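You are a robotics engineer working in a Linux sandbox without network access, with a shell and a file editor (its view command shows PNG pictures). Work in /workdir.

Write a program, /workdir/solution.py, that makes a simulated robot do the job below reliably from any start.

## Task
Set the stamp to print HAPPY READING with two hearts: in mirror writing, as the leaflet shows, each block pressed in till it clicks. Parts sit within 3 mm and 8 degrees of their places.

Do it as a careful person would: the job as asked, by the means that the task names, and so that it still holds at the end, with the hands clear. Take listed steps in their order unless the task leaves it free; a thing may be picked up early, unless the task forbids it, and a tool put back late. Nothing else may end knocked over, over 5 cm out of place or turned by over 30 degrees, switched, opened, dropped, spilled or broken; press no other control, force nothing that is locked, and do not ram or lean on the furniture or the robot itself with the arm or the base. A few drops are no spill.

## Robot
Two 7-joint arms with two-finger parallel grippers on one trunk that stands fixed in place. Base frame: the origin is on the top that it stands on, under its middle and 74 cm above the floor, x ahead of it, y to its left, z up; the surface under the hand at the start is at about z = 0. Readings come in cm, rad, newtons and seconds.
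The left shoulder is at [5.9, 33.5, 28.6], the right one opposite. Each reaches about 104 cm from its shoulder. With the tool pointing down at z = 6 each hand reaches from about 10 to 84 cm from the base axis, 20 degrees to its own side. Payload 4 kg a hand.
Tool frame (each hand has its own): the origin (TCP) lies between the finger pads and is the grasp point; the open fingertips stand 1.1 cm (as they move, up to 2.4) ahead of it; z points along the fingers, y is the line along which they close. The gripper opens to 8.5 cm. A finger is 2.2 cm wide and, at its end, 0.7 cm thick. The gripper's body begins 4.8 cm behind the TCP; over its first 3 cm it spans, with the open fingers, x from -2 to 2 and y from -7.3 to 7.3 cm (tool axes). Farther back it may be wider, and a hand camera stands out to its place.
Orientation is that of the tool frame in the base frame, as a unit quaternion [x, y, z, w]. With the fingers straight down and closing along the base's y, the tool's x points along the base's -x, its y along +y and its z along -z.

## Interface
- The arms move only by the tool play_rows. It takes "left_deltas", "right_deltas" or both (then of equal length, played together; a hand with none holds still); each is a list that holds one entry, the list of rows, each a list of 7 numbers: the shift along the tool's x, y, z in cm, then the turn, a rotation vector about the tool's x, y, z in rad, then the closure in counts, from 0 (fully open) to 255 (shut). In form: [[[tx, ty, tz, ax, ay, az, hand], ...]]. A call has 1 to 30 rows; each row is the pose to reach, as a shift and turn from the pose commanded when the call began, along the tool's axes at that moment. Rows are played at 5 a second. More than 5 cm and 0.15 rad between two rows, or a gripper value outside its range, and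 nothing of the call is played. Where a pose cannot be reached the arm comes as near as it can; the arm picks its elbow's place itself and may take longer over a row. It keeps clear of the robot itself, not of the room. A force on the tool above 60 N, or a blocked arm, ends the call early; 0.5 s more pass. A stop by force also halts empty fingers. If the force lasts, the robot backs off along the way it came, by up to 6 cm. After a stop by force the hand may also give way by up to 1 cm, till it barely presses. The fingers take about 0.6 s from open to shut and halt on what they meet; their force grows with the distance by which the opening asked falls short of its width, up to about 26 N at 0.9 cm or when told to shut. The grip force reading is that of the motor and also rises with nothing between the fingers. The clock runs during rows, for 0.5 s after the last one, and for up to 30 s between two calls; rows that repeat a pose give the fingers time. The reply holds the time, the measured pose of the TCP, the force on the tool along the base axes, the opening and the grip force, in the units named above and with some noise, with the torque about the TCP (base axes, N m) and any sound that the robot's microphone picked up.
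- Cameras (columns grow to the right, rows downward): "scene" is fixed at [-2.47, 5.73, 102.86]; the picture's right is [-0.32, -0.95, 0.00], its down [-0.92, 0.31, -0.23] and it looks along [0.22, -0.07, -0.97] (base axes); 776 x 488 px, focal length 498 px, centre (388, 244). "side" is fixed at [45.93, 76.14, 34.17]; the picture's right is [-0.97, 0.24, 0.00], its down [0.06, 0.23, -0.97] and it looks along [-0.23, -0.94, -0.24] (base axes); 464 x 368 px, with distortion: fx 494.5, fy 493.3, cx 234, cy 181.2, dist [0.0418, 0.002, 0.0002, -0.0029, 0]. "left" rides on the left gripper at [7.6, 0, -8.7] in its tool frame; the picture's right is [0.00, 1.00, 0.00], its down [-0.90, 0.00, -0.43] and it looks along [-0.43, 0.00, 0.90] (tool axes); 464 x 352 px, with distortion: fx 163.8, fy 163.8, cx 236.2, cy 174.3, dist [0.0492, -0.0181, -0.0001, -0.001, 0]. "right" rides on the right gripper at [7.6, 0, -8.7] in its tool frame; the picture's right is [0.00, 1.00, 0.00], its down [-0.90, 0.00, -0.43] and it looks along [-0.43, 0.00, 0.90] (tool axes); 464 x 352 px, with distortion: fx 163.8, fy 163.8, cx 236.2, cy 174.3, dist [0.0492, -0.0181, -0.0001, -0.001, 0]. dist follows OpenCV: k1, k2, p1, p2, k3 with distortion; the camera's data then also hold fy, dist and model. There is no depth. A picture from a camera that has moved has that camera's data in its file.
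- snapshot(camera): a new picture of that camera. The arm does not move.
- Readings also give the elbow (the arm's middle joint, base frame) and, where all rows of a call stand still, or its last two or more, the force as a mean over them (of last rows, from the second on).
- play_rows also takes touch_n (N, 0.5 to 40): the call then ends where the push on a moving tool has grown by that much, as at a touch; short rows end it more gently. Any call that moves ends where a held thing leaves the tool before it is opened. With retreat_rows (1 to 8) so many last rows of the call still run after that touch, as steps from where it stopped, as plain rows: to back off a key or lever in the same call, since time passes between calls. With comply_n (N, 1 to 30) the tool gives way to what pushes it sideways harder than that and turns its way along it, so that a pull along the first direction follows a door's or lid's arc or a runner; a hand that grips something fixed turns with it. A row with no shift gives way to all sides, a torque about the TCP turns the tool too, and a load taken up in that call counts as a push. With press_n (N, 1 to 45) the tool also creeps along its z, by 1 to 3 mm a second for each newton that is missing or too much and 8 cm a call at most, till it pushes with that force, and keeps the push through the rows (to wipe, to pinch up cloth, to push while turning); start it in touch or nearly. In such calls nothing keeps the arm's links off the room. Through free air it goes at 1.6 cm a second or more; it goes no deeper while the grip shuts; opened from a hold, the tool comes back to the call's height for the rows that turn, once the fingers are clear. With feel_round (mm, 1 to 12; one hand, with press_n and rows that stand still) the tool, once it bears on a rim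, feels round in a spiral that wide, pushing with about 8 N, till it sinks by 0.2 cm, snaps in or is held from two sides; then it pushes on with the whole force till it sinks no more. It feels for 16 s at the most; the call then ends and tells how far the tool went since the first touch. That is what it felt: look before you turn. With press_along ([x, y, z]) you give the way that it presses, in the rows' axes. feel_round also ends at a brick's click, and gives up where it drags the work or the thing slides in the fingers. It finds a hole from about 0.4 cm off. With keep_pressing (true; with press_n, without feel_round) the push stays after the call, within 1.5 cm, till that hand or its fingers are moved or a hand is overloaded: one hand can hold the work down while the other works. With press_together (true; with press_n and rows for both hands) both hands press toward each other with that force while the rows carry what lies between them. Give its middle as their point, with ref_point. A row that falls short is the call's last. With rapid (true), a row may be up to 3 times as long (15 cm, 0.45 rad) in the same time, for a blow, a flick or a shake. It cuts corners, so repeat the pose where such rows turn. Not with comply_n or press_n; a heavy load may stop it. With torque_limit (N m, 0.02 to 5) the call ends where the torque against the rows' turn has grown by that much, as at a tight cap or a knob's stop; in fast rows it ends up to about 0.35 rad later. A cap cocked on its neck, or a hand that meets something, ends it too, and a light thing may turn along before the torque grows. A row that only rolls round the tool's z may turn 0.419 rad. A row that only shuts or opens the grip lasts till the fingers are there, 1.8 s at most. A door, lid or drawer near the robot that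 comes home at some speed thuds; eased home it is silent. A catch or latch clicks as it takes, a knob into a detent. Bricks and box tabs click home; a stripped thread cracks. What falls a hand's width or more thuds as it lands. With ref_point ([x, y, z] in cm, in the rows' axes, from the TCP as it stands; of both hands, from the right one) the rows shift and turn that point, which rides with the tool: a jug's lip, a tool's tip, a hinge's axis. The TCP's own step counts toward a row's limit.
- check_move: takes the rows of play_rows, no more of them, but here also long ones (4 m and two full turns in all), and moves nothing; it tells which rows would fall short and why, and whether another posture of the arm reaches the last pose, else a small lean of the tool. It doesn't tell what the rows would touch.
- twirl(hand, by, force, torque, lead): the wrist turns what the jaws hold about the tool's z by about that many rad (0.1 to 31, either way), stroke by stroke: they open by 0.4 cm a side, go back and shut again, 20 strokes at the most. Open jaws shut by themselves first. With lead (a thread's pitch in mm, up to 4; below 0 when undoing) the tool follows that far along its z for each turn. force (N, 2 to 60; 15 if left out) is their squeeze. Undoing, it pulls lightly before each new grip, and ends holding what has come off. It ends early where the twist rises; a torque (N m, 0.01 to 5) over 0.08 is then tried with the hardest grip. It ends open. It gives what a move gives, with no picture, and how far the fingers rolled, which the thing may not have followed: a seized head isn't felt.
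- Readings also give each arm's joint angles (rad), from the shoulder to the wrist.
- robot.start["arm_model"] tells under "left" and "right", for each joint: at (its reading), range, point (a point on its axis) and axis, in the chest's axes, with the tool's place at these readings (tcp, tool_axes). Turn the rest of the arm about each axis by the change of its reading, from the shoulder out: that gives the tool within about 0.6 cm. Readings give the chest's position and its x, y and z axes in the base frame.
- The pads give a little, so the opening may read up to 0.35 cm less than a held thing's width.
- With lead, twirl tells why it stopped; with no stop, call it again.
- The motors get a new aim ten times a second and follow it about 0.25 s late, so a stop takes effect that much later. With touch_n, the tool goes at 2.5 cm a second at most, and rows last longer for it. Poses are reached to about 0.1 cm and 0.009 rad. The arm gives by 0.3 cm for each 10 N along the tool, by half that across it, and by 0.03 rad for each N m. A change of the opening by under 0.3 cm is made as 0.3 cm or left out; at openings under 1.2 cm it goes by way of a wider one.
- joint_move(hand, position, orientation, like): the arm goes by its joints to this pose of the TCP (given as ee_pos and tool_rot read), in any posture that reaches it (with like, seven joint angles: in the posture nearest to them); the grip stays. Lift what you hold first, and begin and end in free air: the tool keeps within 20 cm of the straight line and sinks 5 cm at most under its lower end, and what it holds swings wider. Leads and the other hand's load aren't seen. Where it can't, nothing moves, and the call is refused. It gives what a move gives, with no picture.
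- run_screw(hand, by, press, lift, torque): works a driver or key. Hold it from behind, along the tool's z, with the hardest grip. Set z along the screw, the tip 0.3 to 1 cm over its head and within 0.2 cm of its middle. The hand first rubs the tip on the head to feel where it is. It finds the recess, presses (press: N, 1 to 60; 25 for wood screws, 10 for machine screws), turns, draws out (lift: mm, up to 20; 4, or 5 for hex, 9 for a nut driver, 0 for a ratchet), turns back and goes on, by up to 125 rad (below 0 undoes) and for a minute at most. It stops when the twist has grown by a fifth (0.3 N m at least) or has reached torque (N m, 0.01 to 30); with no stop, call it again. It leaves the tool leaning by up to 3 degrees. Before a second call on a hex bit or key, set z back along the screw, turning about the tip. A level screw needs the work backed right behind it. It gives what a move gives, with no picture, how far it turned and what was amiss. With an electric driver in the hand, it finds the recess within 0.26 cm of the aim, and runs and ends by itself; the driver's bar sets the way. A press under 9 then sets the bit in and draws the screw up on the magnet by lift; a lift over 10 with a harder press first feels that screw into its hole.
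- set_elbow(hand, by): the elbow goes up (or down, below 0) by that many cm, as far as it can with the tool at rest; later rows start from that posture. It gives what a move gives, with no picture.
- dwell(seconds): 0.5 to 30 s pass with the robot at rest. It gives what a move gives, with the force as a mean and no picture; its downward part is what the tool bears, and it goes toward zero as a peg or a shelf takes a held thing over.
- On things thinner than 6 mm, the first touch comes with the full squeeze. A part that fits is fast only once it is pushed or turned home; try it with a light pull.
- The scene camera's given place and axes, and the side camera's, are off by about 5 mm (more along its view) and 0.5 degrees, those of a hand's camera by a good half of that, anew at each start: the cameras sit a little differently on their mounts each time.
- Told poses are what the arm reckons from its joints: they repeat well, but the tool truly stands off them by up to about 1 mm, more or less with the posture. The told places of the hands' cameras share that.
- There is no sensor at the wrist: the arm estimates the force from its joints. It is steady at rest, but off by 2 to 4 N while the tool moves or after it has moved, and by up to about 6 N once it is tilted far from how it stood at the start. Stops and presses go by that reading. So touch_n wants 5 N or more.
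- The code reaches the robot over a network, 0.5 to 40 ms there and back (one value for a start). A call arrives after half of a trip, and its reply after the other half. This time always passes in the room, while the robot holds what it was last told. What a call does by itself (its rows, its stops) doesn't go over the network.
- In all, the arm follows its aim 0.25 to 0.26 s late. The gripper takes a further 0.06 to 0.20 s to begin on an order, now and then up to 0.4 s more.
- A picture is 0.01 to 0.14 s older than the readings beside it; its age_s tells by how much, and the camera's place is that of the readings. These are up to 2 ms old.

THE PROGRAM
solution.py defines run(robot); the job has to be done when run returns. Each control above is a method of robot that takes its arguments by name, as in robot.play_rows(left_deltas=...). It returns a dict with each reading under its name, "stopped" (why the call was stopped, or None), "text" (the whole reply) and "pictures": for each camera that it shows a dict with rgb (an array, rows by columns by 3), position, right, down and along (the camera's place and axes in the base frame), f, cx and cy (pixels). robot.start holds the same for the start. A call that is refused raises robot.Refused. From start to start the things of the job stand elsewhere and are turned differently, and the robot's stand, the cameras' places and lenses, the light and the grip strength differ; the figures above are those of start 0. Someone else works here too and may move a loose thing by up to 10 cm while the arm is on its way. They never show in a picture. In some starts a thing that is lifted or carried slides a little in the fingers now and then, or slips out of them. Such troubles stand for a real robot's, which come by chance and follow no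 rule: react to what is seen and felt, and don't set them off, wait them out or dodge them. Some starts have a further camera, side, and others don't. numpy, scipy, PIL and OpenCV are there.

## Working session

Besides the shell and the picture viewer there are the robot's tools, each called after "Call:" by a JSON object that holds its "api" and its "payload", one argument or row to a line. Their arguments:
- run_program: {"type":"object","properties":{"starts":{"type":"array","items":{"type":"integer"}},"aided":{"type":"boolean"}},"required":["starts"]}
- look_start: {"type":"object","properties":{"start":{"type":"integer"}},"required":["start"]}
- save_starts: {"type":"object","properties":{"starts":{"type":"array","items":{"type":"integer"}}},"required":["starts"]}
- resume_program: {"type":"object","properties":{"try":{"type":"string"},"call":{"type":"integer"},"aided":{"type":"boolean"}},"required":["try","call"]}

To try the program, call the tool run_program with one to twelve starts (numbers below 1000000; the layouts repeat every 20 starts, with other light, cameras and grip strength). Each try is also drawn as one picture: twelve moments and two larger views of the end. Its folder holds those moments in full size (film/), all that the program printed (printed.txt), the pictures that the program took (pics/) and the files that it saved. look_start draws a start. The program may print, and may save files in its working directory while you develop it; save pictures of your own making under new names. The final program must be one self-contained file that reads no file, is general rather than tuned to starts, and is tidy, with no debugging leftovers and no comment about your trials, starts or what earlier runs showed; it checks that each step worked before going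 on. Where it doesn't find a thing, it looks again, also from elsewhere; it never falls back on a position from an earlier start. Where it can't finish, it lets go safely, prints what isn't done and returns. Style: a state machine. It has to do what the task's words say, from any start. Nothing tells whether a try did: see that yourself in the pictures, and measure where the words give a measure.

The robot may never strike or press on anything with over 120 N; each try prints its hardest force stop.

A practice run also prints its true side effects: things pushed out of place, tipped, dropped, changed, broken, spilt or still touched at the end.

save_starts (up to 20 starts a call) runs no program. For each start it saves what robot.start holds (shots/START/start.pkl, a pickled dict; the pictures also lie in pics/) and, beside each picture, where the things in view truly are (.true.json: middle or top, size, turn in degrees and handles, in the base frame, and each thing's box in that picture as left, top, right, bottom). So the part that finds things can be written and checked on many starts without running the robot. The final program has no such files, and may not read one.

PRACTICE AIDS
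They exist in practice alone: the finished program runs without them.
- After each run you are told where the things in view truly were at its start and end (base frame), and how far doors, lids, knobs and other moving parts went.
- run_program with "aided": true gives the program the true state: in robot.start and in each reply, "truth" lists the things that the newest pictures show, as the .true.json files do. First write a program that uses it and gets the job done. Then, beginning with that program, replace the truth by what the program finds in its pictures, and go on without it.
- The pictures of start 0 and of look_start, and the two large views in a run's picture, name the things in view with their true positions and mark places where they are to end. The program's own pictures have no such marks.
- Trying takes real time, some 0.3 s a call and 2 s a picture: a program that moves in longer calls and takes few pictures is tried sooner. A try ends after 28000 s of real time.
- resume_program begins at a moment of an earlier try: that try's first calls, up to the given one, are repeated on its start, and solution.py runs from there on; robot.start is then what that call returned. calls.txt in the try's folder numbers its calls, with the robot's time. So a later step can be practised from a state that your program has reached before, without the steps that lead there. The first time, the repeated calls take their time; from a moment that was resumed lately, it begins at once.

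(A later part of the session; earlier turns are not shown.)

```bash
cd /workdir && cat src/80_job*
```

```text
# ---------------------------------------------------------------- the job

MOST_MISHAPS = 100
MOST_MISHAPS = 30  #DBG
MOST_TRIES = 14          # for one socket
MOST_SECONDS = 3600
MOST_SECONDS = 1700  #DBG


class Job:
    """The state machine. Each state is a method that returns the next; a mishap leads to recover."""

    def __init__(self, robot):
        self.robot, self.cell = robot, Cell(robot.start)
        CELL.append(self.cell)  #DBG
        self.hands = [Hand(name, robot, self.cell) for name in ("left", "right")]
        self.hands[0].other, self.hands[1].other = self.hands[::-1]
        self.hand = self.hands[0]
        self.uncalibrated = list(self.hands)
        self.slot = self.block = self.plan = None
        self.views = []                  # of the block that is being taken
        self.failures = []               # the poses of blocks that could not be taken
        self.hindrances = []             # sockets, and the poses of blocks in the way of the one for each
        self.search_eyes = []            # where the camera has searched from
        self.searches, self.tries, self.regrips = Counter(), Counter(), Counter()     # by socket
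        self.clues = []                  # places where something may have fallen
        self.clicks = 0                  # heard before the block went in
        self.unconfirmed = False         # a block has been let go in its socket, but not been seen there
        self.unpressed = set()           # sockets whose block has not clicked

    def run(self):
        state, mishaps = self.locate, 0
        while state is not None and mishaps < MOST_MISHAPS and self.cell.readings["clock"] < MOST_SECONDS:
            log(state.__name__, self.hand.name, self.slot)  #DBG
            try:
                state = state()
            except (Mishap, self.robot.Refused) as mishap:
                print(f"{state.__name__}: {mishap}")
                log('MISHAP', mishap); dump(self, f'{state.__name__}: {mishap}')  #DBG
                self.hand.failed_goals.append(self.hand.goal)
                if state in (self.inspect, self.examine, self.decide, self.approach, self.grasp):
                    self.failures.append(self.block.pose)
                state, mishaps = self.recover, mishaps + 1
        self.finish()

    # ------------------------------------------------------------ looking

    def use(self, hand):
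        self.hand = hand.other
        hand.other.park()
        self.hand = hand

    def see(self, known=()):
        """Take a picture with the working hand and note what it shows beside the held block and the known boxes."""
        view, boxes = self.hand.snapshot(), [*self.hand.load_boxes(), *known]
        if self.cell.shows_mount(view, boxes) and self.cell.track_mount(view, boxes) is None:
            raise Mishap("the mount is not where it was")
        return view, self.cell.observe(view, boxes)

    def look(self, point, height, earlier=(), hands=None):
        self.go_above(point, height, earlier, hands)
        return self.see()

    def go_above(self, point, height, earlier, hands=None):
        """Bring a camera to where it sees the point from above, with the hand that gets there best."""
        options = [(cost + 1.5 * (hand is not self.hand), hand, pose, posture)
                   for hand in hands or self.hands for cost, pose, posture in hand.viewpoints(point, height, earlier)[:3]]
        for _, hand, pose, posture in sorted(options, key=lambda option: option[0]):
            self.use(hand)
            try:
                hand.travel(pose, posture, FULLY_OPEN if hand.load is None else None)
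            except NoWay:
                continue
            return
        raise Mishap("no hand can look there")

    def scene_view(self, picture):
        arms = [box for hand in self.hands for box in hand.arm.boxes(*hand.joints)]
        return View(picture, told_pose(picture), TRUNK + arms, colour_cast(picture))

    def locate(self):
        """Find the mat and the mount roughly; failing that, look again from higher up."""
        pictures = self.robot.start["pictures"]
        for _ in range(3):
            views = [self.scene_view(pictures["scene"])] + [hand.view(pictures[hand.name]) for hand in self.hands]
            if self.cell.find_mat(views, 0.05):
                self.cell.mount = self.cell.spot_mount(views)
            if self.cell.mount is not None:
                self.cell.forget_search()
                return self.calibrate
            for hand in self.hands:
                hand.move(nudged(hand.aim, [-3, 3 * np.sign(hand.arm.shoulder[1]), 4, 0, 0, 0.2]))
            pictures = {name: self.robot.snapshot(camera=name)["pictures"][name] for name in ("scene", "left", "right")}
        print("The mat and the mount were not found.")
        return None

    def calibrate(self):
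        """Learn how a hand's camera sits on it, from the mount seen with the wrist turned three ways."""
        hand, cell, views, marks = self.uncalibrated[0], self.cell, [], []
        self.use(hand)
        for roll in np.array([1.7, 0, -1.7]) * np.sign(hand.joints[6] + 1e-9):
            poses = frame(cell.mount[:3, 3] + 6.5 * Z, spin(Z, np.radians(np.arange(0, 360, 15))) @ TOOL_DOWN) @ frame(-2.5 * X)
            postures, cost = hand.postures(poses[:, None])
            best = np.argmin(cost + 3 * np.abs(postures[:, 6] - roll))
            if np.isinf(cost[best]):
                poses = shifted(poses, 6 * (poses[0, :3, 3] - hand.arm.shoulder) * [1, 1, 0] / 20)
                postures, cost = hand.postures(poses[:, None])
                best = np.argmin(cost + 3 * np.abs(postures[:, 6] - roll))
            hand.travel(poses[best], postures[best], FULLY_OPEN)
            views.append(hand.snapshot())
            marks.append(cell.track_mount(views[-1], doubt=6))
            if marks[-1] is None:
                raise Mishap("the mount is not where it was seen")
        correction, mount, miss = calibrate(views, marks, level(*cell.mount[:2, 3], MOUNT_TOP, yaw_of(cell.mount)))
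        log('  calibration', difference(np.eye(4), correction)[:3], '%.2f' % miss)  #DBG
        if miss > 0.4:
            raise Mishap("the views of the mount do not agree")
        hand.camera, cell.mount = hand.camera @ correction, mount
        self.uncalibrated.remove(hand)
        for view in views:
            view.pose = view.pose @ correction
        cell.find_mat(views)
        for view in views:
            cell.observe(view)
        return self.choose

    def find_mount(self):
        """Look for the mount from several sides, and with the scene camera."""
        hand, cell, eyes = self.hand, self.cell, []
        for height in (20, 26, 17, 30):
            self.go_above(cell.mount[:3, 3], height, eyes, None if hand.load is None else [hand])
            view = self.hand.snapshot()
            if cell.track_mount(view, hand.load_boxes(), doubt=6) is not None:
                cell.observe(view, hand.load_boxes())
                return self.choose
            eyes.append(view.eye)
            guess = cell.spot_mount([view, self.scene_view(self.robot.snapshot(camera="scene")["pictures"]["scene"])])
            cell.mount = cell.mount if guess is None else guess
        raise Mishap("the mount was not found")

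    def search(self):
        """Look where something may have fallen, or else at a part of the top that has not been seen lately."""
        self.searches[self.slot] += 1
        view, _ = self.look(self.clues.pop() if self.clues else self.unsearched_point(), 23, self.search_eyes)
        self.search_eyes.append(view.eye)
        self.cell.find_mat([view])
        log('  search', len(self.cell.loose), ''.join(b.label or '?' for b in self.cell.loose))  #DBG
        return self.choose

    def unsearched_point(self):
        """The most promising point to search next: near where the wanted block was last, or else near the middle."""
        cell = self.cell
        if not len(cell.unseen) or (self.searches[self.slot] == 1 and self.search_eyes):
            cell.forget_search()
        last = cell.last_seen.get(TEXT[self.slot]) if self.tries else None
        worth = (length(cell.unseen[:, None] - cell.unseen) < 12).sum(1) - 0.2 * length(cell.unseen - self.hand.pose[:3, 3])
        worth -= 0.5 * length(cell.unseen - cell.mat[:3, 3] + 8 * X) if last is None else 2 * length(cell.unseen - last)
        point = cell.unseen[worth.argmax()]
        cell.unseen = cell.unseen[length(cell.unseen - point) > 5]
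        return point

    # ------------------------------------------------------------ taking a block

    def choose(self):
        """Take up what is unfinished; else decide on the next socket, and on the block to handle for it."""
        cell = self.cell
        for unfinished, state in ((cell.mount_is_lost, self.find_mount), (self.uncalibrated, self.calibrate),
                                  (self.hand.load is not None, self.carry), (self.unconfirmed, self.confirm)):
            if unfinished:
                return state
        open_slots = [slot for slot in range(len(TEXT))
                      if slot not in cell.seated and self.tries[slot] < MOST_TRIES and self.searches[slot] < 45]
        if not open_slots:
            return self.review
        self.slot = open_slots[0]
        surveyed = len(cell.loose) + len(cell.seated) >= len(TEXT) or len(self.search_eyes) >= 8 or self.tries
        hindering = [block for block in cell.loose if self.is_in_the_way(block) and self.failures_at(block) < 6]
        wanted = [block for block in cell.loose if block.label == TEXT[self.slot]]
        unread = [block for block in cell.loose if block.label is None and self.failures_at(block) <= self.searches[self.slot]]
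        if self.clues or not surveyed or not (hindering or wanted or unread):
            return self.search
        self.block = min(hindering or wanted or unread,
                         key=lambda block: apart(block.pose, cell.mount) + 30 * self.failures_at(block))
        return self.inspect

    def failures_at(self, block):
        return sum(length((pose - block.pose)[:2, 3]) < 2 for pose in self.failures)

    def is_in_the_way(self, block):
        return (self.cell.is_on_mount(block)
                or any(slot == self.slot and apart(block.pose, pose) < 1.5 for slot, pose in self.hindrances))

    def best_plan(self, block):
        """Straight to the socket if the block is the wanted one and can go there, or else to a free place."""
        def best(plans):
            return min(filter(None, plans), key=lambda plan: plan.cost + 1.5 * (plan.hand is not self.hand), default=None)

        def exact():
            plan = best(plan_setting(hand, block, self.slot) for hand in self.hands if block.label == TEXT[self.slot])
            return plan if plan and plan.cost < 18 else best([plan] + [plan_staging(hand, block, GRIPS) for hand in self.hands])

        def rough():
            return best(plan_staging(hand, block, rough_grips(block, self.cell.mount)) for hand in self.hands)

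        doubtful = block.match < 0.7 or self.failures_at(block) in (2, 4, 6)
        return rough() or exact() if doubtful else exact() or rough()

    def update_block(self, block):
        """Note a better reading of the chosen block."""
        self.cell.replace(self.block)
        self.cell.replace(self.cell.nearest(block.pose[:3, 3], 1.4), block)
        self.block = block

    def inspect(self):
        """Look at the chosen block from straight above."""
        cell, point = self.cell, self.block.pose[:3, 3]
        plan = self.block.label and self.best_plan(self.block)
        view, seen = self.look(point, 15, hands=plan and [plan.hand])
        self.views, block = [view], sighted(view, seen, self.block, 2.2)
        if block is None and (self.block.label or not cell.is_on_mount(self.block)):
            cell.replace(self.block)
            raise Mishap("a block is not where it was seen")
        self.update_block(block or self.block)
        log('  block', self.block.label, '%.2f' % self.block.match, self.block.pose[:3, 3])  #DBG
        if self.block.label is None or cell.is_on_mount(self.block):
            return self.examine
        needed = self.block.label == TEXT[self.slot] or self.is_in_the_way(self.block)
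        return self.decide if needed and not self.clues else self.choose

    def examine(self):
        """Look from two more sides at a block that is not simply standing on the mat or the table."""
        cell = self.cell
        for _ in range(2):
            self.go_above(self.block.pose[:3, 3], 15, [view.eye for view in self.views])
            self.views.append(self.hand.snapshot())
        if self.block.label:
            slot = int(apart(cell.mount @ SEATS, self.block.pose).argmin())
            if all(cell.read_seat(view, slot) > 0.8 for view in self.views):
                cell.replace(self.block)
                self.slot, self.clicks = slot, cell.clicks
                self.note_seated()
                return self.confirm
            standing = self.fit_standing(self.views[-1])
            self.update_block(standing if standing.match > 0.8 else self.block._replace(match=0.5))
            return self.decide
        self.update_block(self.fit_lying(self.views))
        cell.observe(self.views[0], block_boxes(self.block, 0.3))
        if self.block.match < 0.8:
            self.update_block(self.fit_lying(self.views))      # now apart from any block that it touches
        if self.block.match < 0.45:
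            cell.replace(self.block)
            raise Mishap("what looked like a block is none")
        return self.decide

    def fit_standing(self, view):
        """The chosen block by its glyph in the first picture and this one, on whatever support suits both."""
        fits = [match_face([self.views[0], view], standing_on(self.views[0], self.block, support).pose,
                           self.block.label, [0.3, 0.3, 0, 0, 0, 0.1]) for support in SUPPORTS]
        return max(fits, key=lambda fit: fit.match)

    def fit_lying(self, views):
        """The chosen block by its wood; it matches no better than the last picture bears it out."""
        clear = functools.partial(self.cell.clear_of_others, self.block)
        fits = [fit_body(views, spot, clear) for spot in self.cell.resting_spots(views[0], self.block.pose[:3, 3])]
        body = max(fits, key=lambda fit: fit.match)
        log('  body %.2f last %.2f tilt %.0f' % (body.match, body_match(views[-1], body.pose, clear), np.degrees(np.arccos(np.clip(body.pose[2, 2], -1, 1)))), body.pose[:3, 3], len(fits))  #DBG
        return body._replace(match=min(body.match, body_match(views[-1], body.pose, clear)))

    def decide(self):
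        """Plan the grip; where there is none, the neighbours are to be cleared away first."""
        if self.tries[self.slot] >= MOST_TRIES:
            return self.choose
        self.tries[self.slot] += 1
        self.plan = self.best_plan(self.block)
        if self.plan is not None:
            log('  plan', self.plan.hand.name, 'cost %.1f' % self.plan.cost, 'set' if self.plan.rest is None else 'stage', 'angle', self.plan.grip.angle, 'open %.1f' % self.plan.grip.opening)  #DBG
            return self.approach
        self.hindrances += [(self.slot, other.pose) for other in self.cell.loose if 0 < apart(other.pose, self.block.pose) < 6]
        raise Mishap("there is no way to take the block")

    def measure(self, view):
        """The chosen block by the earlier pictures and this one, or None if they do not agree."""
        block = self.block
        if self.plan.grip.axis is None:
            return block if sighted(view, self.cell.sight_blocks(view), block, 1.8) else None
        if block.label:
            standing = self.fit_standing(view)
            return standing if standing.match > 0.8 else None
        body = self.fit_lying(self.views + [view])
        agrees = body.pose[:3, 2] @ block.pose[:3, 2] > 0.97 and apart(body.pose, block.pose) < 0.35
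        return None if body.match < 0.7 else block if agrees else body

    def approach(self):
        """Go to just short of the block, and see that it still lies as planned with room around it."""
        hand, grip, planned = self.plan.hand, self.plan.grip, self.block
        self.use(hand)
        tool = planned.pose @ grip.tool
        hand.travel(backed_off(tool), self.plan.posture, grip.opening, [tool, shifted(tool, APPROACH * Z)])
        view, _ = self.see(block_boxes(planned, 0.3))
        block = self.measure(view)
        if block is None:
            self.cell.observe(view)
            raise Mishap("the block does not lie as it did")
        log('  near %.2f' % block.match, difference(planned.pose, block.pose), 'z %.2f' % block.pose[2, 3])  #DBG
        self.update_block(block)
        tool = block.pose @ grip.tool
        as_planned = length(difference(planned.pose, block.pose)[3:]) < 0.2 and hand.can_reach(tool)
        room = clearance(hand, tool[None], grip, self.cell.things(block), grip.opening)[0]
        return self.grasp if as_planned and room > 0.05 else self.decide

    def grasp(self):
        hand, grip, block = self.hand, self.plan.grip, self.block
        tool = block.pose @ grip.tool
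        if apart(hand.aim, backed_off(tool)) > 0.2:
            hand.move(backed_off(tool))
        if hand.touch(tool, 12) > 0.35:
            raise Mishap("the fingers met something on their way")
        hand.set_opening(0.0)
        log('  width %.2f' % hand.width, 'off', difference(tool, hand.pose))  #DBG
        if not 1.8 < hand.width < (3.7 if grip.axis is None else 2.6):
            raise Mishap("the fingers did not close on the block")
        hand.load = frame((inverse(hand.pose) @ block.pose)[:3, 3] * [1, 0, 1], grip.tool[:3, :3].T)
        self.cell.replace(block)
        hand.move(shifted(hand.aim, 2.5 * Z))
        if self.cell.is_on_mount(block):
            try:
                self.see()
            except Mishap:
                hand.move(tool, pressing=True)
                hand.let_go()
                raise Mishap("the mount came up with the block") from None
        self.failures = [pose for pose in self.failures if apart(pose, block.pose) > 3]
        return self.carry

    # ------------------------------------------------------------ putting it down or in

    def check_hold(self):
        if self.hand.width < 1.5:
            raise Mishap("the block slipped out")

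    def carry(self):
        """Bring the held block to above its socket."""
        hand = self.hand
        self.check_hold()
        if self.plan.in_seat is None:
            return self.put_down
        tool = self.seated_tool()
        postures, cost = hand.postures(np.array([[hover_above(tool), tool]]))
        if np.isinf(cost[0]):
            return self.put_down
        try:
            hand.travel(hover_above(tool), postures[0], then=[tool])
        except NoWay as mishap:
            raise self.give_back(str(mishap)) from None
        chaos(self)  #DBG
        return self.align

    def put_down(self):
        """Put the held block on a free place of the mat."""
        hand, grip, cell = self.hand, self.plan.grip, self.cell
        self.check_hold()
        rest = np.eye(3) if self.plan.rest is None else self.plan.rest
        self.plan = self.plan._replace(in_seat=None)
        cost, goal, posture = plan_putting(hand, grip, rest, free_spots(cell, None), hand.joints)
        if np.isinf(cost):
            raise Mishap("there is no place to put the block")
        tool = goal @ inverse(hand.load)
        hand.travel(shifted(tool, APPROACH * Z), posture, then=[tool, backed_off(tool)])
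        self.see()
        if hand.room(tool[None], hand.skin(), cell.things()[2:])[0] < 0.4:
            raise Mishap("the place for the block is taken")
        short = hand.touch(tool, 6)
        log('  put', goal[:3, 3], 'short %.2f' % short, 'push %.1f' % hand.push)  #DBG
        if short > 0.9:
            raise Mishap("the block met something on its way down")
        self.check_hold()
        hand.let_go()
        hand.move(backed_off(hand.aim))
        self.block = Reading(0, None, frame(goal[:3, 3]))
        cell.replace(None, self.block)
        return self.inspect

    def seated_tool(self):
        return self.cell.seat(self.slot) @ self.plan.in_seat @ inverse(self.hand.load)

    def give_back(self, reason):
        """A mishap after which the held block is put down and taken afresh."""
        self.plan = self.plan._replace(in_seat=None)
        self.regrips[self.slot] += 1
        return Mishap(reason)

    def check_load(self, view):
        """Measure where the block sits between the fingers. One that has slid may have tipped, too."""
        hand = self.hand
        held = hand.pose @ hand.load
        reading = fit_face([view], held, self.block.label, [0.3, 0.3, 0, 0, 0, 0.1], ink_by_colour)
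        shift = (reading.pose[:3, 3] - held[:3, 3]) @ hand.pose[:3, :3]
        log('  held %.2f' % reading.match, np.round(shift * 10, 2), 'mm', 'width %.2f' % hand.width)  #DBG
        if reading.match < 0.62 or length(shift) > 0.14 + 0.06 * self.regrips[self.slot]:
            raise self.give_back("the block has slid in the fingers")
        hand.load = shifted(hand.load, 0.4 * shift[0] * X)

    def align(self):
        """See that neither the block nor the mount has moved, and bring the peg down to just above the socket."""
        hand, cell = self.hand, self.cell
        for lowered in (False, True):
            self.check_hold()
            view, planned = hand.snapshot(), self.seated_tool()
            lost = cell.track_mount(view, hand.load_boxes()) is None
            change = difference(planned, self.seated_tool())
            log('  mount', change, lost)  #DBG
            if lost or np.abs(change * [1, 1, 1, 5, 5, 5]).max() > (0.25 if lowered else 0.6):
                raise Mishap("the mount has moved")
            self.check_load(view)
            if not lowered:
                aside = -0.1 * cell.mount[:3, 0] * (self.slot - 1 in cell.seated and self.slot + 1 not in cell.seated)
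                hand.steer(shifted(hover_above(self.seated_tool()), aside - 0.5 * Z))
                if hand.touch(shifted(hand.aim, (MOUNT_TOP + 1.0 - CLEAR_HEIGHT) * Z), 8) > 0.3:
                    self.clues.append(cell.seat(self.slot)[:3, 3])
                    raise self.give_back("the block met something above its socket")
        return self.insert

    def insert(self):
        """Lower the peg into the socket and press till it clicks."""
        hand, tool = self.hand, self.seated_tool()
        self.clicks = self.cell.clicks
        for height in (0.3, 0.13):
            hand.steer(shifted(tool, (PEG[2] + height) * Z))
            log('  steer', difference(tool, hand.pose))  #DBG
        hand.move(shifted(hand.aim, -0.55 * Z), step=0.2, pressing=True)
        log('  enter', difference(tool, hand.pose), 'lag %.2f push %.1f' % (hand.pose[2, 3] - hand.aim[2, 3], hand.push))  #DBG
        if hand.pose[2, 3] - tool[2, 3] > PEG[2] - 0.25:
            hand.feel_round()
            log('  felt', difference(tool, hand.pose))  #DBG
            if hand.pose[2, 3] - tool[2, 3] > PEG[2] - 0.3:
                raise self.give_back("the peg did not find its socket")
        self.check_hold()
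        self.note_seated()
        try:
            if self.cell.clicks == self.clicks:
                hand.press(17)
            log('  pressed', difference(tool, hand.pose), self.cell.clicks - self.clicks)  #DBG
        finally:
            hand.let_go()
        hand.move(hover_above(tool))
        return self.confirm

    def note_seated(self):
        self.cell.seated.add(self.slot)
        self.unpressed.add(self.slot)
        self.unconfirmed = True

    def confirm(self):
        """See that the block sits in its socket; if it has not clicked, it is to be pressed from above."""
        cell = self.cell
        if cell.clicks > self.clicks:
            self.unpressed.discard(self.slot)
        views = [self.see()[0]]
        while cell.read_seat(views[-1], self.slot) < 0.8:
            if len(views) == 4:
                cell.seated.discard(self.slot)
                self.unpressed.discard(self.slot)
                self.unconfirmed = False
                self.clues.append(cell.seat(self.slot)[:3, 3])
                raise Mishap("the block is not in its socket")
            views.append(self.look(cell.seat(self.slot)[:3, 3], 15, [view.eye for view in views], [self.hand])[0])
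        self.unconfirmed = self.slot in self.unpressed
        return self.press_home if self.unconfirmed else self.choose

    def press_home(self):
        """Press on the block's face with shut fingers, harder than any click takes."""
        hand, cell = self.hand, self.cell
        seat = cell.seat(self.slot)
        tools = seat @ frame((BLOCK[2] / 2 + fingertip(0)) * Z, spin(Z, [0, np.pi]) @ TOOL_DOWN)
        postures, cost = hand.postures(np.stack([shifted(tools, 2 * Z), tools], 1))
        best = np.argmin(cost + hand.effort(postures))
        hand.travel(shifted(tools[best], 2 * Z), postures[best], 0.0, [tools[best]])
        self.see()
        if apart(seat, cell.seat(self.slot)) > 0.3:
            raise Mishap("the mount has moved")
        hand.move(shifted(tools[best], 0.3 * Z))
        hand.press(47)
        self.unpressed.discard(self.slot)
        hand.opening = 3.0
        hand.move(shifted(tools[best], 2.5 * Z))
        return self.confirm

    # ------------------------------------------------------------ ending and recovering

    def review(self):
        """Read the whole stamp once more; a socket that does not show its block is done again."""
        cell, doubtful, eyes = self.cell, set(self.cell.seated), []
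        for _ in range(3):
            if doubtful:
                view, _ = self.look(np.mean([cell.seat(slot)[:3, 3] for slot in doubtful], 0), 17, eyes)
                doubtful = {slot for slot in doubtful if cell.read_seat(view, slot) < 0.8}
                eyes.append(view.eye)
        cell.seated -= doubtful
        return self.choose if doubtful else None

    def recover(self):
        """Get clear of whatever the hand is at, and take up the job again."""
        hand, cell = self.hand, self.cell
        if cell.mount is None:
            return self.locate
        if hand.load is not None and hand.width < 1.5:
            cell.last_seen[TEXT[self.slot]] = hand.pose[:3, 3] * [1, 1, 0]
            self.clues += 2 * [hand.pose[:3, 3] * [1, 1, 0] + 2 * Z]
            cell.forget_search()
            hand.load = None
        if hand.load is None and hand.opening == 0 and hand.width > 1:
            hand.let_go()
        hand.withdraw()
        return self.choose

    def finish(self):
        """Let go of anything still held, clear the hands away, and tell what is not done."""
        steps = [self.put_down] * (self.hand.load is not None) + [self.hand.withdraw, self.hand.park]
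        for step in steps if self.cell.mount is not None else ():
            try:
                step()
            except (Mishap, self.robot.Refused) as mishap:
                print(f"finish: {mishap}")
        missing = [f"{TEXT[slot]} (socket {slot + 1})" for slot in range(len(TEXT))
                   if slot not in self.cell.seated or slot in self.unpressed]
        print("Not done: " + ", ".join(missing) if missing else "The stamp is set.")


def run(robot):
    Job(robot).run()
```

```bash
cd /workdir && cat src/10_head.py src/15_dbg.py src/20_geometry.py src/30_arm.py src/40_view.py
```

```text
"""Set the greeting stamp to print HAPPY READING with two hearts.

The hands' cameras find and read the blocks. In the leaflet's order each block is
picked, stood upright first where need be, set in its socket and pressed till it clicks.
Lengths are in cm; a pose is a 4 x 4 matrix in the base frame.
"""
import functools
import itertools
from collections import Counter, namedtuple

import cv2
import numpy as np
from scipy.optimize import least_squares
from scipy.spatial.transform import Rotation

# The kit. A block's frame lies in its middle: z out of its face, y to the top of its glyph.
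# The mount's frame lies in the middle of its top, with the axes of a block that is set in it.
TEXT = "*HAPPY*READING"                  # in the leaflet's order; * is a heart
BLOCK = np.array([2.1, 2.3, 2.5])
PEG = np.array([1.3, 1.6, 0.8])
BODY_MIDDLE = np.array([0.0, 0.0, PEG[2] / 2])
MOUNT = np.array([18.4, 10.4, 2.6])
SOCKET = np.array([1.37, 1.67])
SOCKETS = np.array([[(3 - k) * 2.25, y, 0.0] for y in (2.5, -2.5) for k in range(7)])
SEAT_HEIGHT = BLOCK[2] / 2 - PEG[2]
MAT = np.array([76.0, 33.0, 0.8])
MAT_COLOUR = np.array([-0.26, 0.0, 0.24])    # logarithms of red, green and blue, less that of green
MOUNT_TOP = MAT[2] + MOUNT[2]

X, Y, Z = np.eye(3)
TOOL_DOWN = np.diag([-1.0, 1.0, -1.0])
FULLY_OPEN = 8.5
import pickle, time  #DBG
np.set_printoptions(precision=2, suppress=True, linewidth=170)  #DBG
LOG, SHOTS, CELL = [], [], []  #DBG
def log(*a):  #DBG
    open('log.txt', 'a').write('%6.1f ' % (CELL[0].readings['clock'] if CELL else 0) + ' '.join(str(x) for x in a) + '\n')  #DBG
def record(hand, reply):  #DBG
    c = hand.cell; p = dict(reply['pictures'][hand.name]); rgb = p.pop('rgb'); n = len(SHOTS)  #DBG
    cv2.imwrite('s%03d.png' % n, rgb[:, :, ::-1]); SHOTS.append(1); log('  shot', n)  #DBG
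    pickle.dump(dict(cam=hand.name, p=p, pose=hand.pose, width=hand.width, camera=hand.camera, cast=hand.cast, load=hand.load, mat=c.mat, mount=c.mount, seated=set(c.seated), loose=[tuple(b) for b in c.loose], joints={h.name: h.joints for h in (hand, hand.other)}, truth=reply.get('truth')), open('s%03d.pkl' % n, 'wb'))  #DBG
def dump(job, why):  #DBG
    plain = lambda o, skip: {k: v for k, v in vars(o).items() if k not in skip}  #DBG
    cell = plain(job.cell, ('blue', 'footings')); cell['readings'] = {k: v for k, v in cell['readings'].items() if k != 'pictures'}; cell['loose'] = [tuple(b) for b in cell['loose']]  #DBG
    plan = job.plan and (job.plan.hand.name, tuple(job.plan.grip), job.plan.posture, job.plan.in_seat, job.plan.rest)  #DBG
    SHOTS_D.append(1); log('  dump', len(SHOTS_D))  #DBG
    pickle.dump(dict(why=why, cell=cell, hands={h.name: plain(h, ('robot', 'cell', 'arm', 'other')) for h in job.hands}, hand=job.hand.name, slot=job.slot, block=job.block and tuple(job.block), plan=plan, start={k: v for k, v in job.robot.start.items() if k != 'pictures'}), open('d%02d.pkl' % len(SHOTS_D), 'wb'))  #DBG
SHOTS_D = []  #DBG
CHAOS, DICE = 0.0, []  #DBG
def chaos(job):  #DBG
    if not DICE: DICE.append(np.random.default_rng(int(1000 * abs(job.robot.start['pictures']['scene']['position'][0]))))  #DBG
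    r, h = DICE[0], job.hand  #DBG
    if 'truth' not in job.robot.start or r.random() > CHAOS or job.tries[job.slot] > 3: return  #DBG
    step = np.r_[r.normal(0, [0, 0.5, 1.5, 2.5][r.integers(4)], 2), r.uniform(0, 2), r.normal(0, [0, 0.2, 0.4][r.integers(3)], 3)]  #DBG
    step[2] += 2 * length(step[3:5])  #DBG
    h.move(nudged(h.aim, step)); h.set_opening(4.0); h.move(shifted(h.aim, 3 * Z)); h.set_opening(0.0); log('  CHAOS', step)  #DBG
    raise Mishap('chaos')  #DBG


# ---------------------------------------------------------------- geometry

Box = namedtuple("Box", "pose half rounding", defaults=[0.0])


def spin(axis, angle):
    """Rotation matrices about a unit axis."""
    x, y, z = axis
    cross = np.array([[0, -z, y], [z, 0, -x], [-y, x, 0]])
    angle = np.asarray(angle, float)[..., None, None]
    return np.eye(3) + np.sin(angle) * cross + (1 - np.cos(angle)) * (cross @ cross)


def frame(position=(0, 0, 0), rotation=np.eye(3)):
    position = np.asarray(position, float)
    pose = np.zeros(np.broadcast_shapes(position.shape[:-1], rotation.shape[:-2]) + (4, 4))
    pose[..., :3, :3], pose[..., :3, 3], pose[..., 3, 3] = rotation, position, 1
    return pose


def level(x, y, z, yaw):
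    return frame((x, y, z), spin(Z, yaw))


def inverse(pose):
    return np.linalg.inv(pose)


def place(pose, points):
    """Points of a frame, or of many frames, in the parent's axes."""
    return points @ np.swapaxes(pose[..., :3, :3], -1, -2) + pose[..., None, :3, 3]


def shifted(pose, shift):
    return frame(shift) @ pose


def nudged(pose, step):
    """The pose after a shift and a turn about its own origin, both in the parent's axes."""
    step = np.asarray(step, float)
    turn = Rotation.from_rotvec(step[..., 3:]).as_matrix()
    return frame(pose[..., :3, 3] + step[..., :3], turn @ pose[..., :3, :3])


def difference(start, end):
    """The shift and turn from one pose to another, in the axes of the first."""
    step = inverse(start) @ end
    return np.concatenate([step[..., :3, 3], Rotation.from_matrix(step[..., :3, :3]).as_rotvec()], -1)


def length(vectors):
    return np.linalg.norm(vectors, axis=-1)


def apart(first, second):
    return length(first[..., :3, 3] - second[..., :3, 3])


def yaw_of(pose):
    return np.arctan2(pose[..., 1, 0], pose[..., 0, 0])


def wrapped(angle, period=2 * np.pi):
    return (angle + period / 2) % period - period / 2


def straight(start, end, step=4.5, turn=0.14):
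    """Poses on the straight way between two, without the first."""
    shift, rotation = np.split(difference(start, end), 2)
    count = int(max(1, np.ceil(length(shift) / step), np.ceil(length(rotation) / turn)))
    share = np.arange(1, count + 1)[:, None] / count
    return start @ frame(share * shift, Rotation.from_rotvec(share * rotation).as_matrix())


def span_box(low, high, pose=np.eye(4), rounding=0.0):
    low, high = np.minimum(low, high), np.maximum(low, high)
    return Box(pose @ frame((low + high) / 2), (high - low) / 2, rounding)


def rod(start, end, radius):
    start, end = np.asarray(start, float), np.asarray(end, float)
    turn = Rotation.align_vectors([end - start], [Z])[0].as_matrix()
    return Box(frame((start + end) / 2, turn), Z * length(end - start) / 2, radius)


def moved_boxes(pose, boxes, rounding=0.0):
    return [Box(pose @ box.pose, box.half, box.rounding + rounding) for box in boxes]


def box_skin(box, spacing):
    """Points all over the surface of a box."""
    axes = [np.linspace(-half, half, int(np.ceil(2 * half / spacing)) + 1) for half in box.half]
    points = np.array(list(itertools.product(*axes)))
    return place(box.pose, points[np.isclose(np.abs(points), box.half).any(1)])


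def gap(points, boxes, most=5.0):
    """The distance of each point from the nearest box, below zero inside of one."""
    flat = points.reshape(-1, 3)
    result = np.full(len(flat), most)
    for box in boxes:
        reach = np.abs(box.pose[:3, :3]) @ box.half + box.rounding + most
        near = np.flatnonzero(np.abs(flat[:, 2] - box.pose[2, 3]) < reach[2])
        for axis in (1, 0):
            near = near[np.abs(flat[near, axis] - box.pose[axis, 3]) < reach[axis]]
        out = np.abs((flat[near] - box.pose[:3, 3]) @ box.pose[:3, :3]) - box.half
        distance = length(np.maximum(out, 0)) + np.minimum(out.max(1), 0) - box.rounding
        result[near] = np.minimum(result[near], distance)
    return result.reshape(points.shape[:-1])


def hidden(eye, points, boxes):
    """Whether a box stands between the eye and each point."""
    sights = np.float32(points - eye).reshape(-1, 3).T
    result = np.zeros(sights.shape[1], bool)
    for box in boxes:
        rates = 1 / (np.float32(box.pose[:3, :3].T) @ sights + 1e-9)
        middle = np.float32((box.pose[:3, 3] - eye) @ box.pose[:3, :3])[:, None] * rates
        half = np.float32(box.half + box.rounding)[:, None] * np.abs(rates)
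        enter, leave = (middle - half).max(0), (middle + half).min(0)
        result |= (enter < leave) & (enter < 1) & (leave > 0)
    return result.reshape(points.shape[:-1])


BODY = span_box(-BLOCK / 2 + Z * PEG[2], BLOCK / 2)
BLOCK_BOXES = [BODY, Box(frame(Z * (PEG[2] - BLOCK[2]) / 2), PEG / 2)]
BLOCK_CORNERS = np.vstack([box_skin(box, 9) for box in BLOCK_BOXES])
BLOCK_SKIN = np.vstack([box_skin(box, 1.2) for box in BLOCK_BOXES])
MOUNT_BOX = Box(frame(-Z * MOUNT[2] / 2), MOUNT / 2)
SEATS = frame(SOCKETS + SEAT_HEIGHT * Z)
TABLE = span_box((-200, -200, -50), (200, 200, 0))


def seated_boxes(mount, slots, rounding=0.0):
    return [Box(mount @ SEATS[slot] @ BODY.pose, BODY.half, rounding) for slot in slots]


# ---------------------------------------------------------------- the robot's shape and reach

TRUNK = [rod((0, 0, -5), (0, 0, 5), 5.2), span_box((-11, -2.8, 8.2), (7.4, 2.8, 10.9)),
         rod((0.3, 0, 11), (-20, 0, 80), 2.0)]
BEHIND_TRUNK = span_box((-80, -0.5, -30), (-2, 0.5, 90), frame((0.3, 0, 11), spin(Y, -0.286)))     # no arm reaches round there
HOUSINGS = [span_box((5.5, -2, -12.3), (9.8, 2, -7.8)), span_box((-6.2, -2, -12.5), (-3, 2, -7.5)),
            span_box((-3.8, -4.2, -15), (3.8, 4.2, -7.2)), span_box((0, -4.6, -18.5), (8, 4.6, -15))]
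PALM = span_box((-2, -4.2, -15), (2, 4.2, -5.5))
CAMERA_SPOT = np.array([7.6, 0, -8.7])
TWISTS = (0.0, 0.5, -0.5, 1.0, -1.0)     # of the upper arm; at 0 the elbow stands highest


def fingertip(opening):
    """How far the fingertips stand ahead of the TCP; the fingers swing on links of 5.75 cm."""
    return np.sqrt(5.75 ** 2 - (opening / 2 - 0.55) ** 2) - 3.32


def finger_boxes(opening):
    tip, inner = fingertip(opening), opening / 2
    links = [(1.1, 0.72, -1.0, 0.0), (1.1, 1.15, -2.2, -1.0), (1.35, 1.7, -3.6, -2.2),
             (1.35, 3.0, -5.4, -3.6), (2.0, 1.4, -9.5, -4.6), (1.4, min(4.0, 7.3 - inner), -11.0, -5.4)]
    return [span_box((-width, side * inner, tip + back), (width, side * (inner + thickness), tip + front))
            for width, thickness, back, front in links for side in (1, -1)]


@functools.lru_cache
def gripper_skin(opening):
    boxes = finger_boxes(opening) + HOUSINGS
    return np.vstack([box_skin(box, 0.56 if k < 4 else 1.4 if k < 8 else 2.3) for k, box in enumerate(boxes)])


class Arm:
    """The kinematics of one arm, for many postures at once."""

    def __init__(self, model, chest):
        self.at, self.limits = np.array(model["at"]), np.array(model["range"])
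        self.points = np.array(model["point"]) + chest
        self.axes = np.array(model["axis"]) / length(model["axis"])[:, None]
        self.tool = frame(np.array(model["tcp"]) + chest, np.array(model["tool_axes"]).T)
        self.shoulder = np.append(self.points[0, :2], self.points[1, 2])
        self.upper, self.fore = length(self.points[[3, 5]] - self.points[[1, 3]])
        self.wrist = length(self.points[5] - self.tool[:3, 3])
        self.pedestal = [rod(self.shoulder * [1, 1, 0], self.shoulder - 13 * Z, 4.8),
                         rod(self.shoulder - 6 * Z, self.shoulder, 6.5)]

    def forward(self, joints):
        """The tool's poses, and a point on each joint's axis and its direction."""
        rotation, shift, points, axes = np.eye(3)[None].repeat(len(joints), 0), 0, [], []
        for k in range(7):
            points.append(rotation @ self.points[k] + shift)
            axes.append(rotation @ self.axes[k])
            rotation = rotation @ spin(self.axes[k], joints[:, k] - self.at[k])
            shift = points[-1] - rotation @ self.points[k]
        return frame(shift, rotation) @ self.tool, np.stack(points, 1), np.stack(axes, 1)

    def pose(self, joints):
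        return self.forward(joints[None])[0][0]

    def solve(self, poses, twist):
        """The joints that reach each pose with this twist of the upper arm, and how far they miss it."""
        target, pointing = poses[:, :3, 3], poses[:, :3, 2]
        wrist = target - self.wrist * pointing - self.shoulder
        out = length(wrist[:, :2])
        span = np.clip(length(wrist), 20, self.upper + self.fore - 0.5)
        joints = np.zeros((len(poses), 7))
        joints[:, 0] = np.arctan2(wrist[:, 1], wrist[:, 0]) * np.sign(self.axes[0, 2])
        joints[:, 3] = np.arccos((span ** 2 - self.upper ** 2 - self.fore ** 2) / (2 * self.upper * self.fore))
        joints[:, 1] = np.arctan2(out, wrist[:, 2]) - np.arcsin(self.fore * np.sin(joints[:, 3]) / span)
        lean = np.arctan2((pointing[:, :2] * wrist[:, :2]).sum(1) / out, -pointing[:, 2])
        joints[:, 5] = np.pi - lean - joints[:, 1] - joints[:, 3]
        free = [0, 1, 3, 4, 5]
        for turn in range(15):
            joints[:, 2] = twist * min(1, turn / 4)
            tool, points, axes = self.forward(joints)
            error = np.hstack([target - tool[:, :3, 3], 30 * (pointing - tool[:, :3, 2])])
            rates = np.concatenate([np.cross(axes, tool[:, None, :3, 3] - points),
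                                    30 * np.cross(axes, tool[:, None, :3, 2])], 2)[:, free]
            step = np.linalg.solve(rates @ rates.swapaxes(1, 2) + 2 * np.eye(5), rates @ error[..., None])[..., 0]
            joints[:, free] += step / np.maximum(1, 2 * np.abs(step).max(1, keepdims=True))
        tool, _, axes = self.forward(joints)
        joints[:, 6] = np.arctan2((np.cross(tool[:, :3, 0], poses[:, :3, 0]) * axes[:, 6]).sum(1),
                                  (tool[:, :3, 0] * poses[:, :3, 0]).sum(1))
        return joints, length(error)

    def follow(self, joints, poses):
        """The postures that rows through these poses lead to: the joints move as little as they can."""
        postures = []
        for pose in poses:
            for _ in range(3):
                tool, points, axes = (part[0] for part in self.forward(joints[None]))
                error = (difference(tool, pose).reshape(2, 3) @ tool[:3, :3].T * [[1], [30]]).ravel()
                rates = np.hstack([np.cross(axes, tool[:3, 3] - points), 30 * axes])
                joints = joints + rates @ np.linalg.solve(rates.T @ rates + 0.5 * np.eye(6), error)
            postures.append(joints)
        return np.array(postures)

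    def slack(self, joints):
        """How far the nearest joint is from its end."""
        return np.minimum(joints - self.limits[:, 0], self.limits[:, 1] - joints).min(-1)

    def link_gap(self, joints, boxes):
        """How far the links stay from the boxes, and the wrist from the arm's own pedestal."""
        tool, points, _ = self.forward(joints)
        flange = tool[:, :3, 3] - 14 * tool[:, :3, 2]
        share = np.linspace(0, 1, 7)[:, None]
        links = [start[:, None] + share * (end - start)[:, None] for start, end in
                 ((points[:, 2], points[:, 3]), (points[:, 3], points[:, 5]), (points[:, 5], flange))]
        return np.min([gap(links[0], boxes, 14).min(1) - 6.0, gap(links[1], boxes, 14).min(1) - 5.5,
                       gap(links[2], boxes + self.pedestal, 14).min(1) - 4.8], 0)

    @functools.lru_cache
    def boxes(self, *joints):
        """The room that the arm takes in one posture."""
        tool, points, _ = (part[0] for part in self.forward(np.array([joints])))
        return self.pedestal + [rod(points[1], points[3], 6.0), rod(points[3], points[5], 5.5),
                                rod(points[5], tool[:3, 3] - 12 * tool[:3, 2], 5.0),
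                                span_box((-6, -7, -18), (10, 7, 2), tool)]


# ---------------------------------------------------------------- pictures

def lookup(image, pixels):
    """The image's values at these pixels."""
    count = pixels.size // 2
    table = np.zeros((count // 512 + 1, 512, 2), np.float32)
    table.reshape(-1, 2)[:count] = pixels.reshape(-1, 2)
    values = cv2.remap(image, table, None, cv2.INTER_LINEAR, borderMode=cv2.BORDER_REPLICATE)
    return values.reshape((-1,) + image.shape[2:])[:count].reshape(pixels.shape[:-1] + image.shape[2:])


def grid(*axes):
    return np.stack(np.meshgrid(*axes, indexing="ij"), -1)


def steps(reach, step):
    return np.arange(-round(reach / step), round(reach / step) + 1) * step


PLAN_STEP = 0.25
PLAN = grid(np.arange(0, 65, PLAN_STEP), np.arange(-70, 70, PLAN_STEP), [0])[:, :, 0]


def told_pose(picture):
    return frame(picture["position"], np.array([picture[axis] for axis in ("right", "down", "along")]).T)


def colour_cast(picture):
    """By how much the logarithms of a camera's colours are off, judged by the bluest large thing, the mat."""
    colours = np.log(cv2.blur(np.float32(picture["rgb"]), (9, 9)) + 6).reshape(-1, 3)
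    colours = colours[colours[:, 1] > min(3.5, np.median(colours[:, 1]))]
    blueness = colours[:, 2] - colours[:, 0]
    low, high = np.percentile(blueness, [90, 96])
    mat = np.median(colours[(blueness >= low) & (blueness <= high)], 0)
    return np.float32(np.clip(mat - mat[1] - MAT_COLOUR, -0.25, 0.25))


class View:
    """A picture without distortion, its camera's pose, and the boxes that block its sight."""

    def __init__(self, picture, pose, blinds, cast=0.0):
        self.pose, self.blinds = pose, list(blinds)
        self.lens = np.array([[picture["f"], 0, picture["cx"]],
                              [0, picture.get("fy", picture["f"]), picture["cy"]], [0, 0, 1]])
        self.size = np.array(picture["rgb"].shape[1::-1])
        self.source = cv2.initUndistortRectifyMap(self.lens, np.array(picture.get("dist", np.zeros(5))), None,
                                                  self.lens, tuple(self.size), cv2.CV_32FC2)[0]
        self.rgb = cv2.remap(np.float32(picture["rgb"]), self.source, None, cv2.INTER_LANCZOS4,
                             borderMode=cv2.BORDER_REPLICATE).clip(0, 255)
        self.log, self.green = np.log(self.rgb + 6) - cast, self.rgb[..., 1].copy()

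    @property
    def eye(self):
        return self.pose[:3, 3]

    def pixels(self, points, pose=None):
        pose = self.pose if pose is None else pose
        seen = (points - pose[:3, 3]) @ (pose[:3, :3] @ self.lens.T)
        return seen[..., :2] / np.maximum(seen[..., 2:], 1e-3)

    def rays(self, pixels):
        """The directions of sight through these pixels."""
        rays = np.insert(pixels, 2, 1, -1) @ (self.pose[:3, :3] @ np.linalg.inv(self.lens)).T
        return rays / length(rays)[..., None]

    def at_height(self, point, height):
        """Where the line of sight through the point is at this height."""
        return self.eye + (point - self.eye) * ((height - self.eye[2]) / (point[..., 2:] - self.eye[2]))

    def shows(self, points, boxes=()):
        pixels = self.pixels(points)
        within = [((where > 2) & (where < self.size - 3)).all(-1) for where in (pixels, lookup(self.source, pixels))]
        return within[0] & within[1] & ~hidden(self.eye, points, self.blinds + list(boxes))

    def sample(self, image, points):
        return lookup(image, self.pixels(points))


def ramp(values, zero, one):
    return np.clip((values - zero) / (one - zero), 0, 1)


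def plan_view(view, match, height, boxes=()):
    """A map of the work top at this height: 1 where the pixels match, -1 where not, 0 where unseen."""
    points = PLAN + height * Z
    near = ramp(length(points - view.eye) / (view.eye[2] - height), 2.2, 1.4)
    return np.float32((2 * view.sample(np.float32(match), points) - 1) * near * view.shows(points, boxes))


def find_rectangle(plan, size, height, yaws):
    """How well a level rectangle can cover the matching part of a map, up to 1, and its pose there."""
    offsets = grid(*[steps(length(size[:2]) / 2 + 2, PLAN_STEP)] * 2)
    fits = []
    for yaw in yaws:
        out = (np.abs(offsets @ spin(Z, yaw)[:2, :2]) - size[:2] / 2).max(-1)
        kernel = np.float32(2 * ramp(out, PLAN_STEP / 2, -PLAN_STEP / 2) - ramp(out, 2.5, 1.5))
        cover = cv2.filter2D(plan, -1, kernel, borderType=cv2.BORDER_CONSTANT) / np.abs(kernel).sum()
        fits.append((cover.max(), level(*PLAN.reshape(-1, 3)[cover.argmax(), :2], height, yaw)))
    return max(fits, key=lambda fit: fit[0])
```

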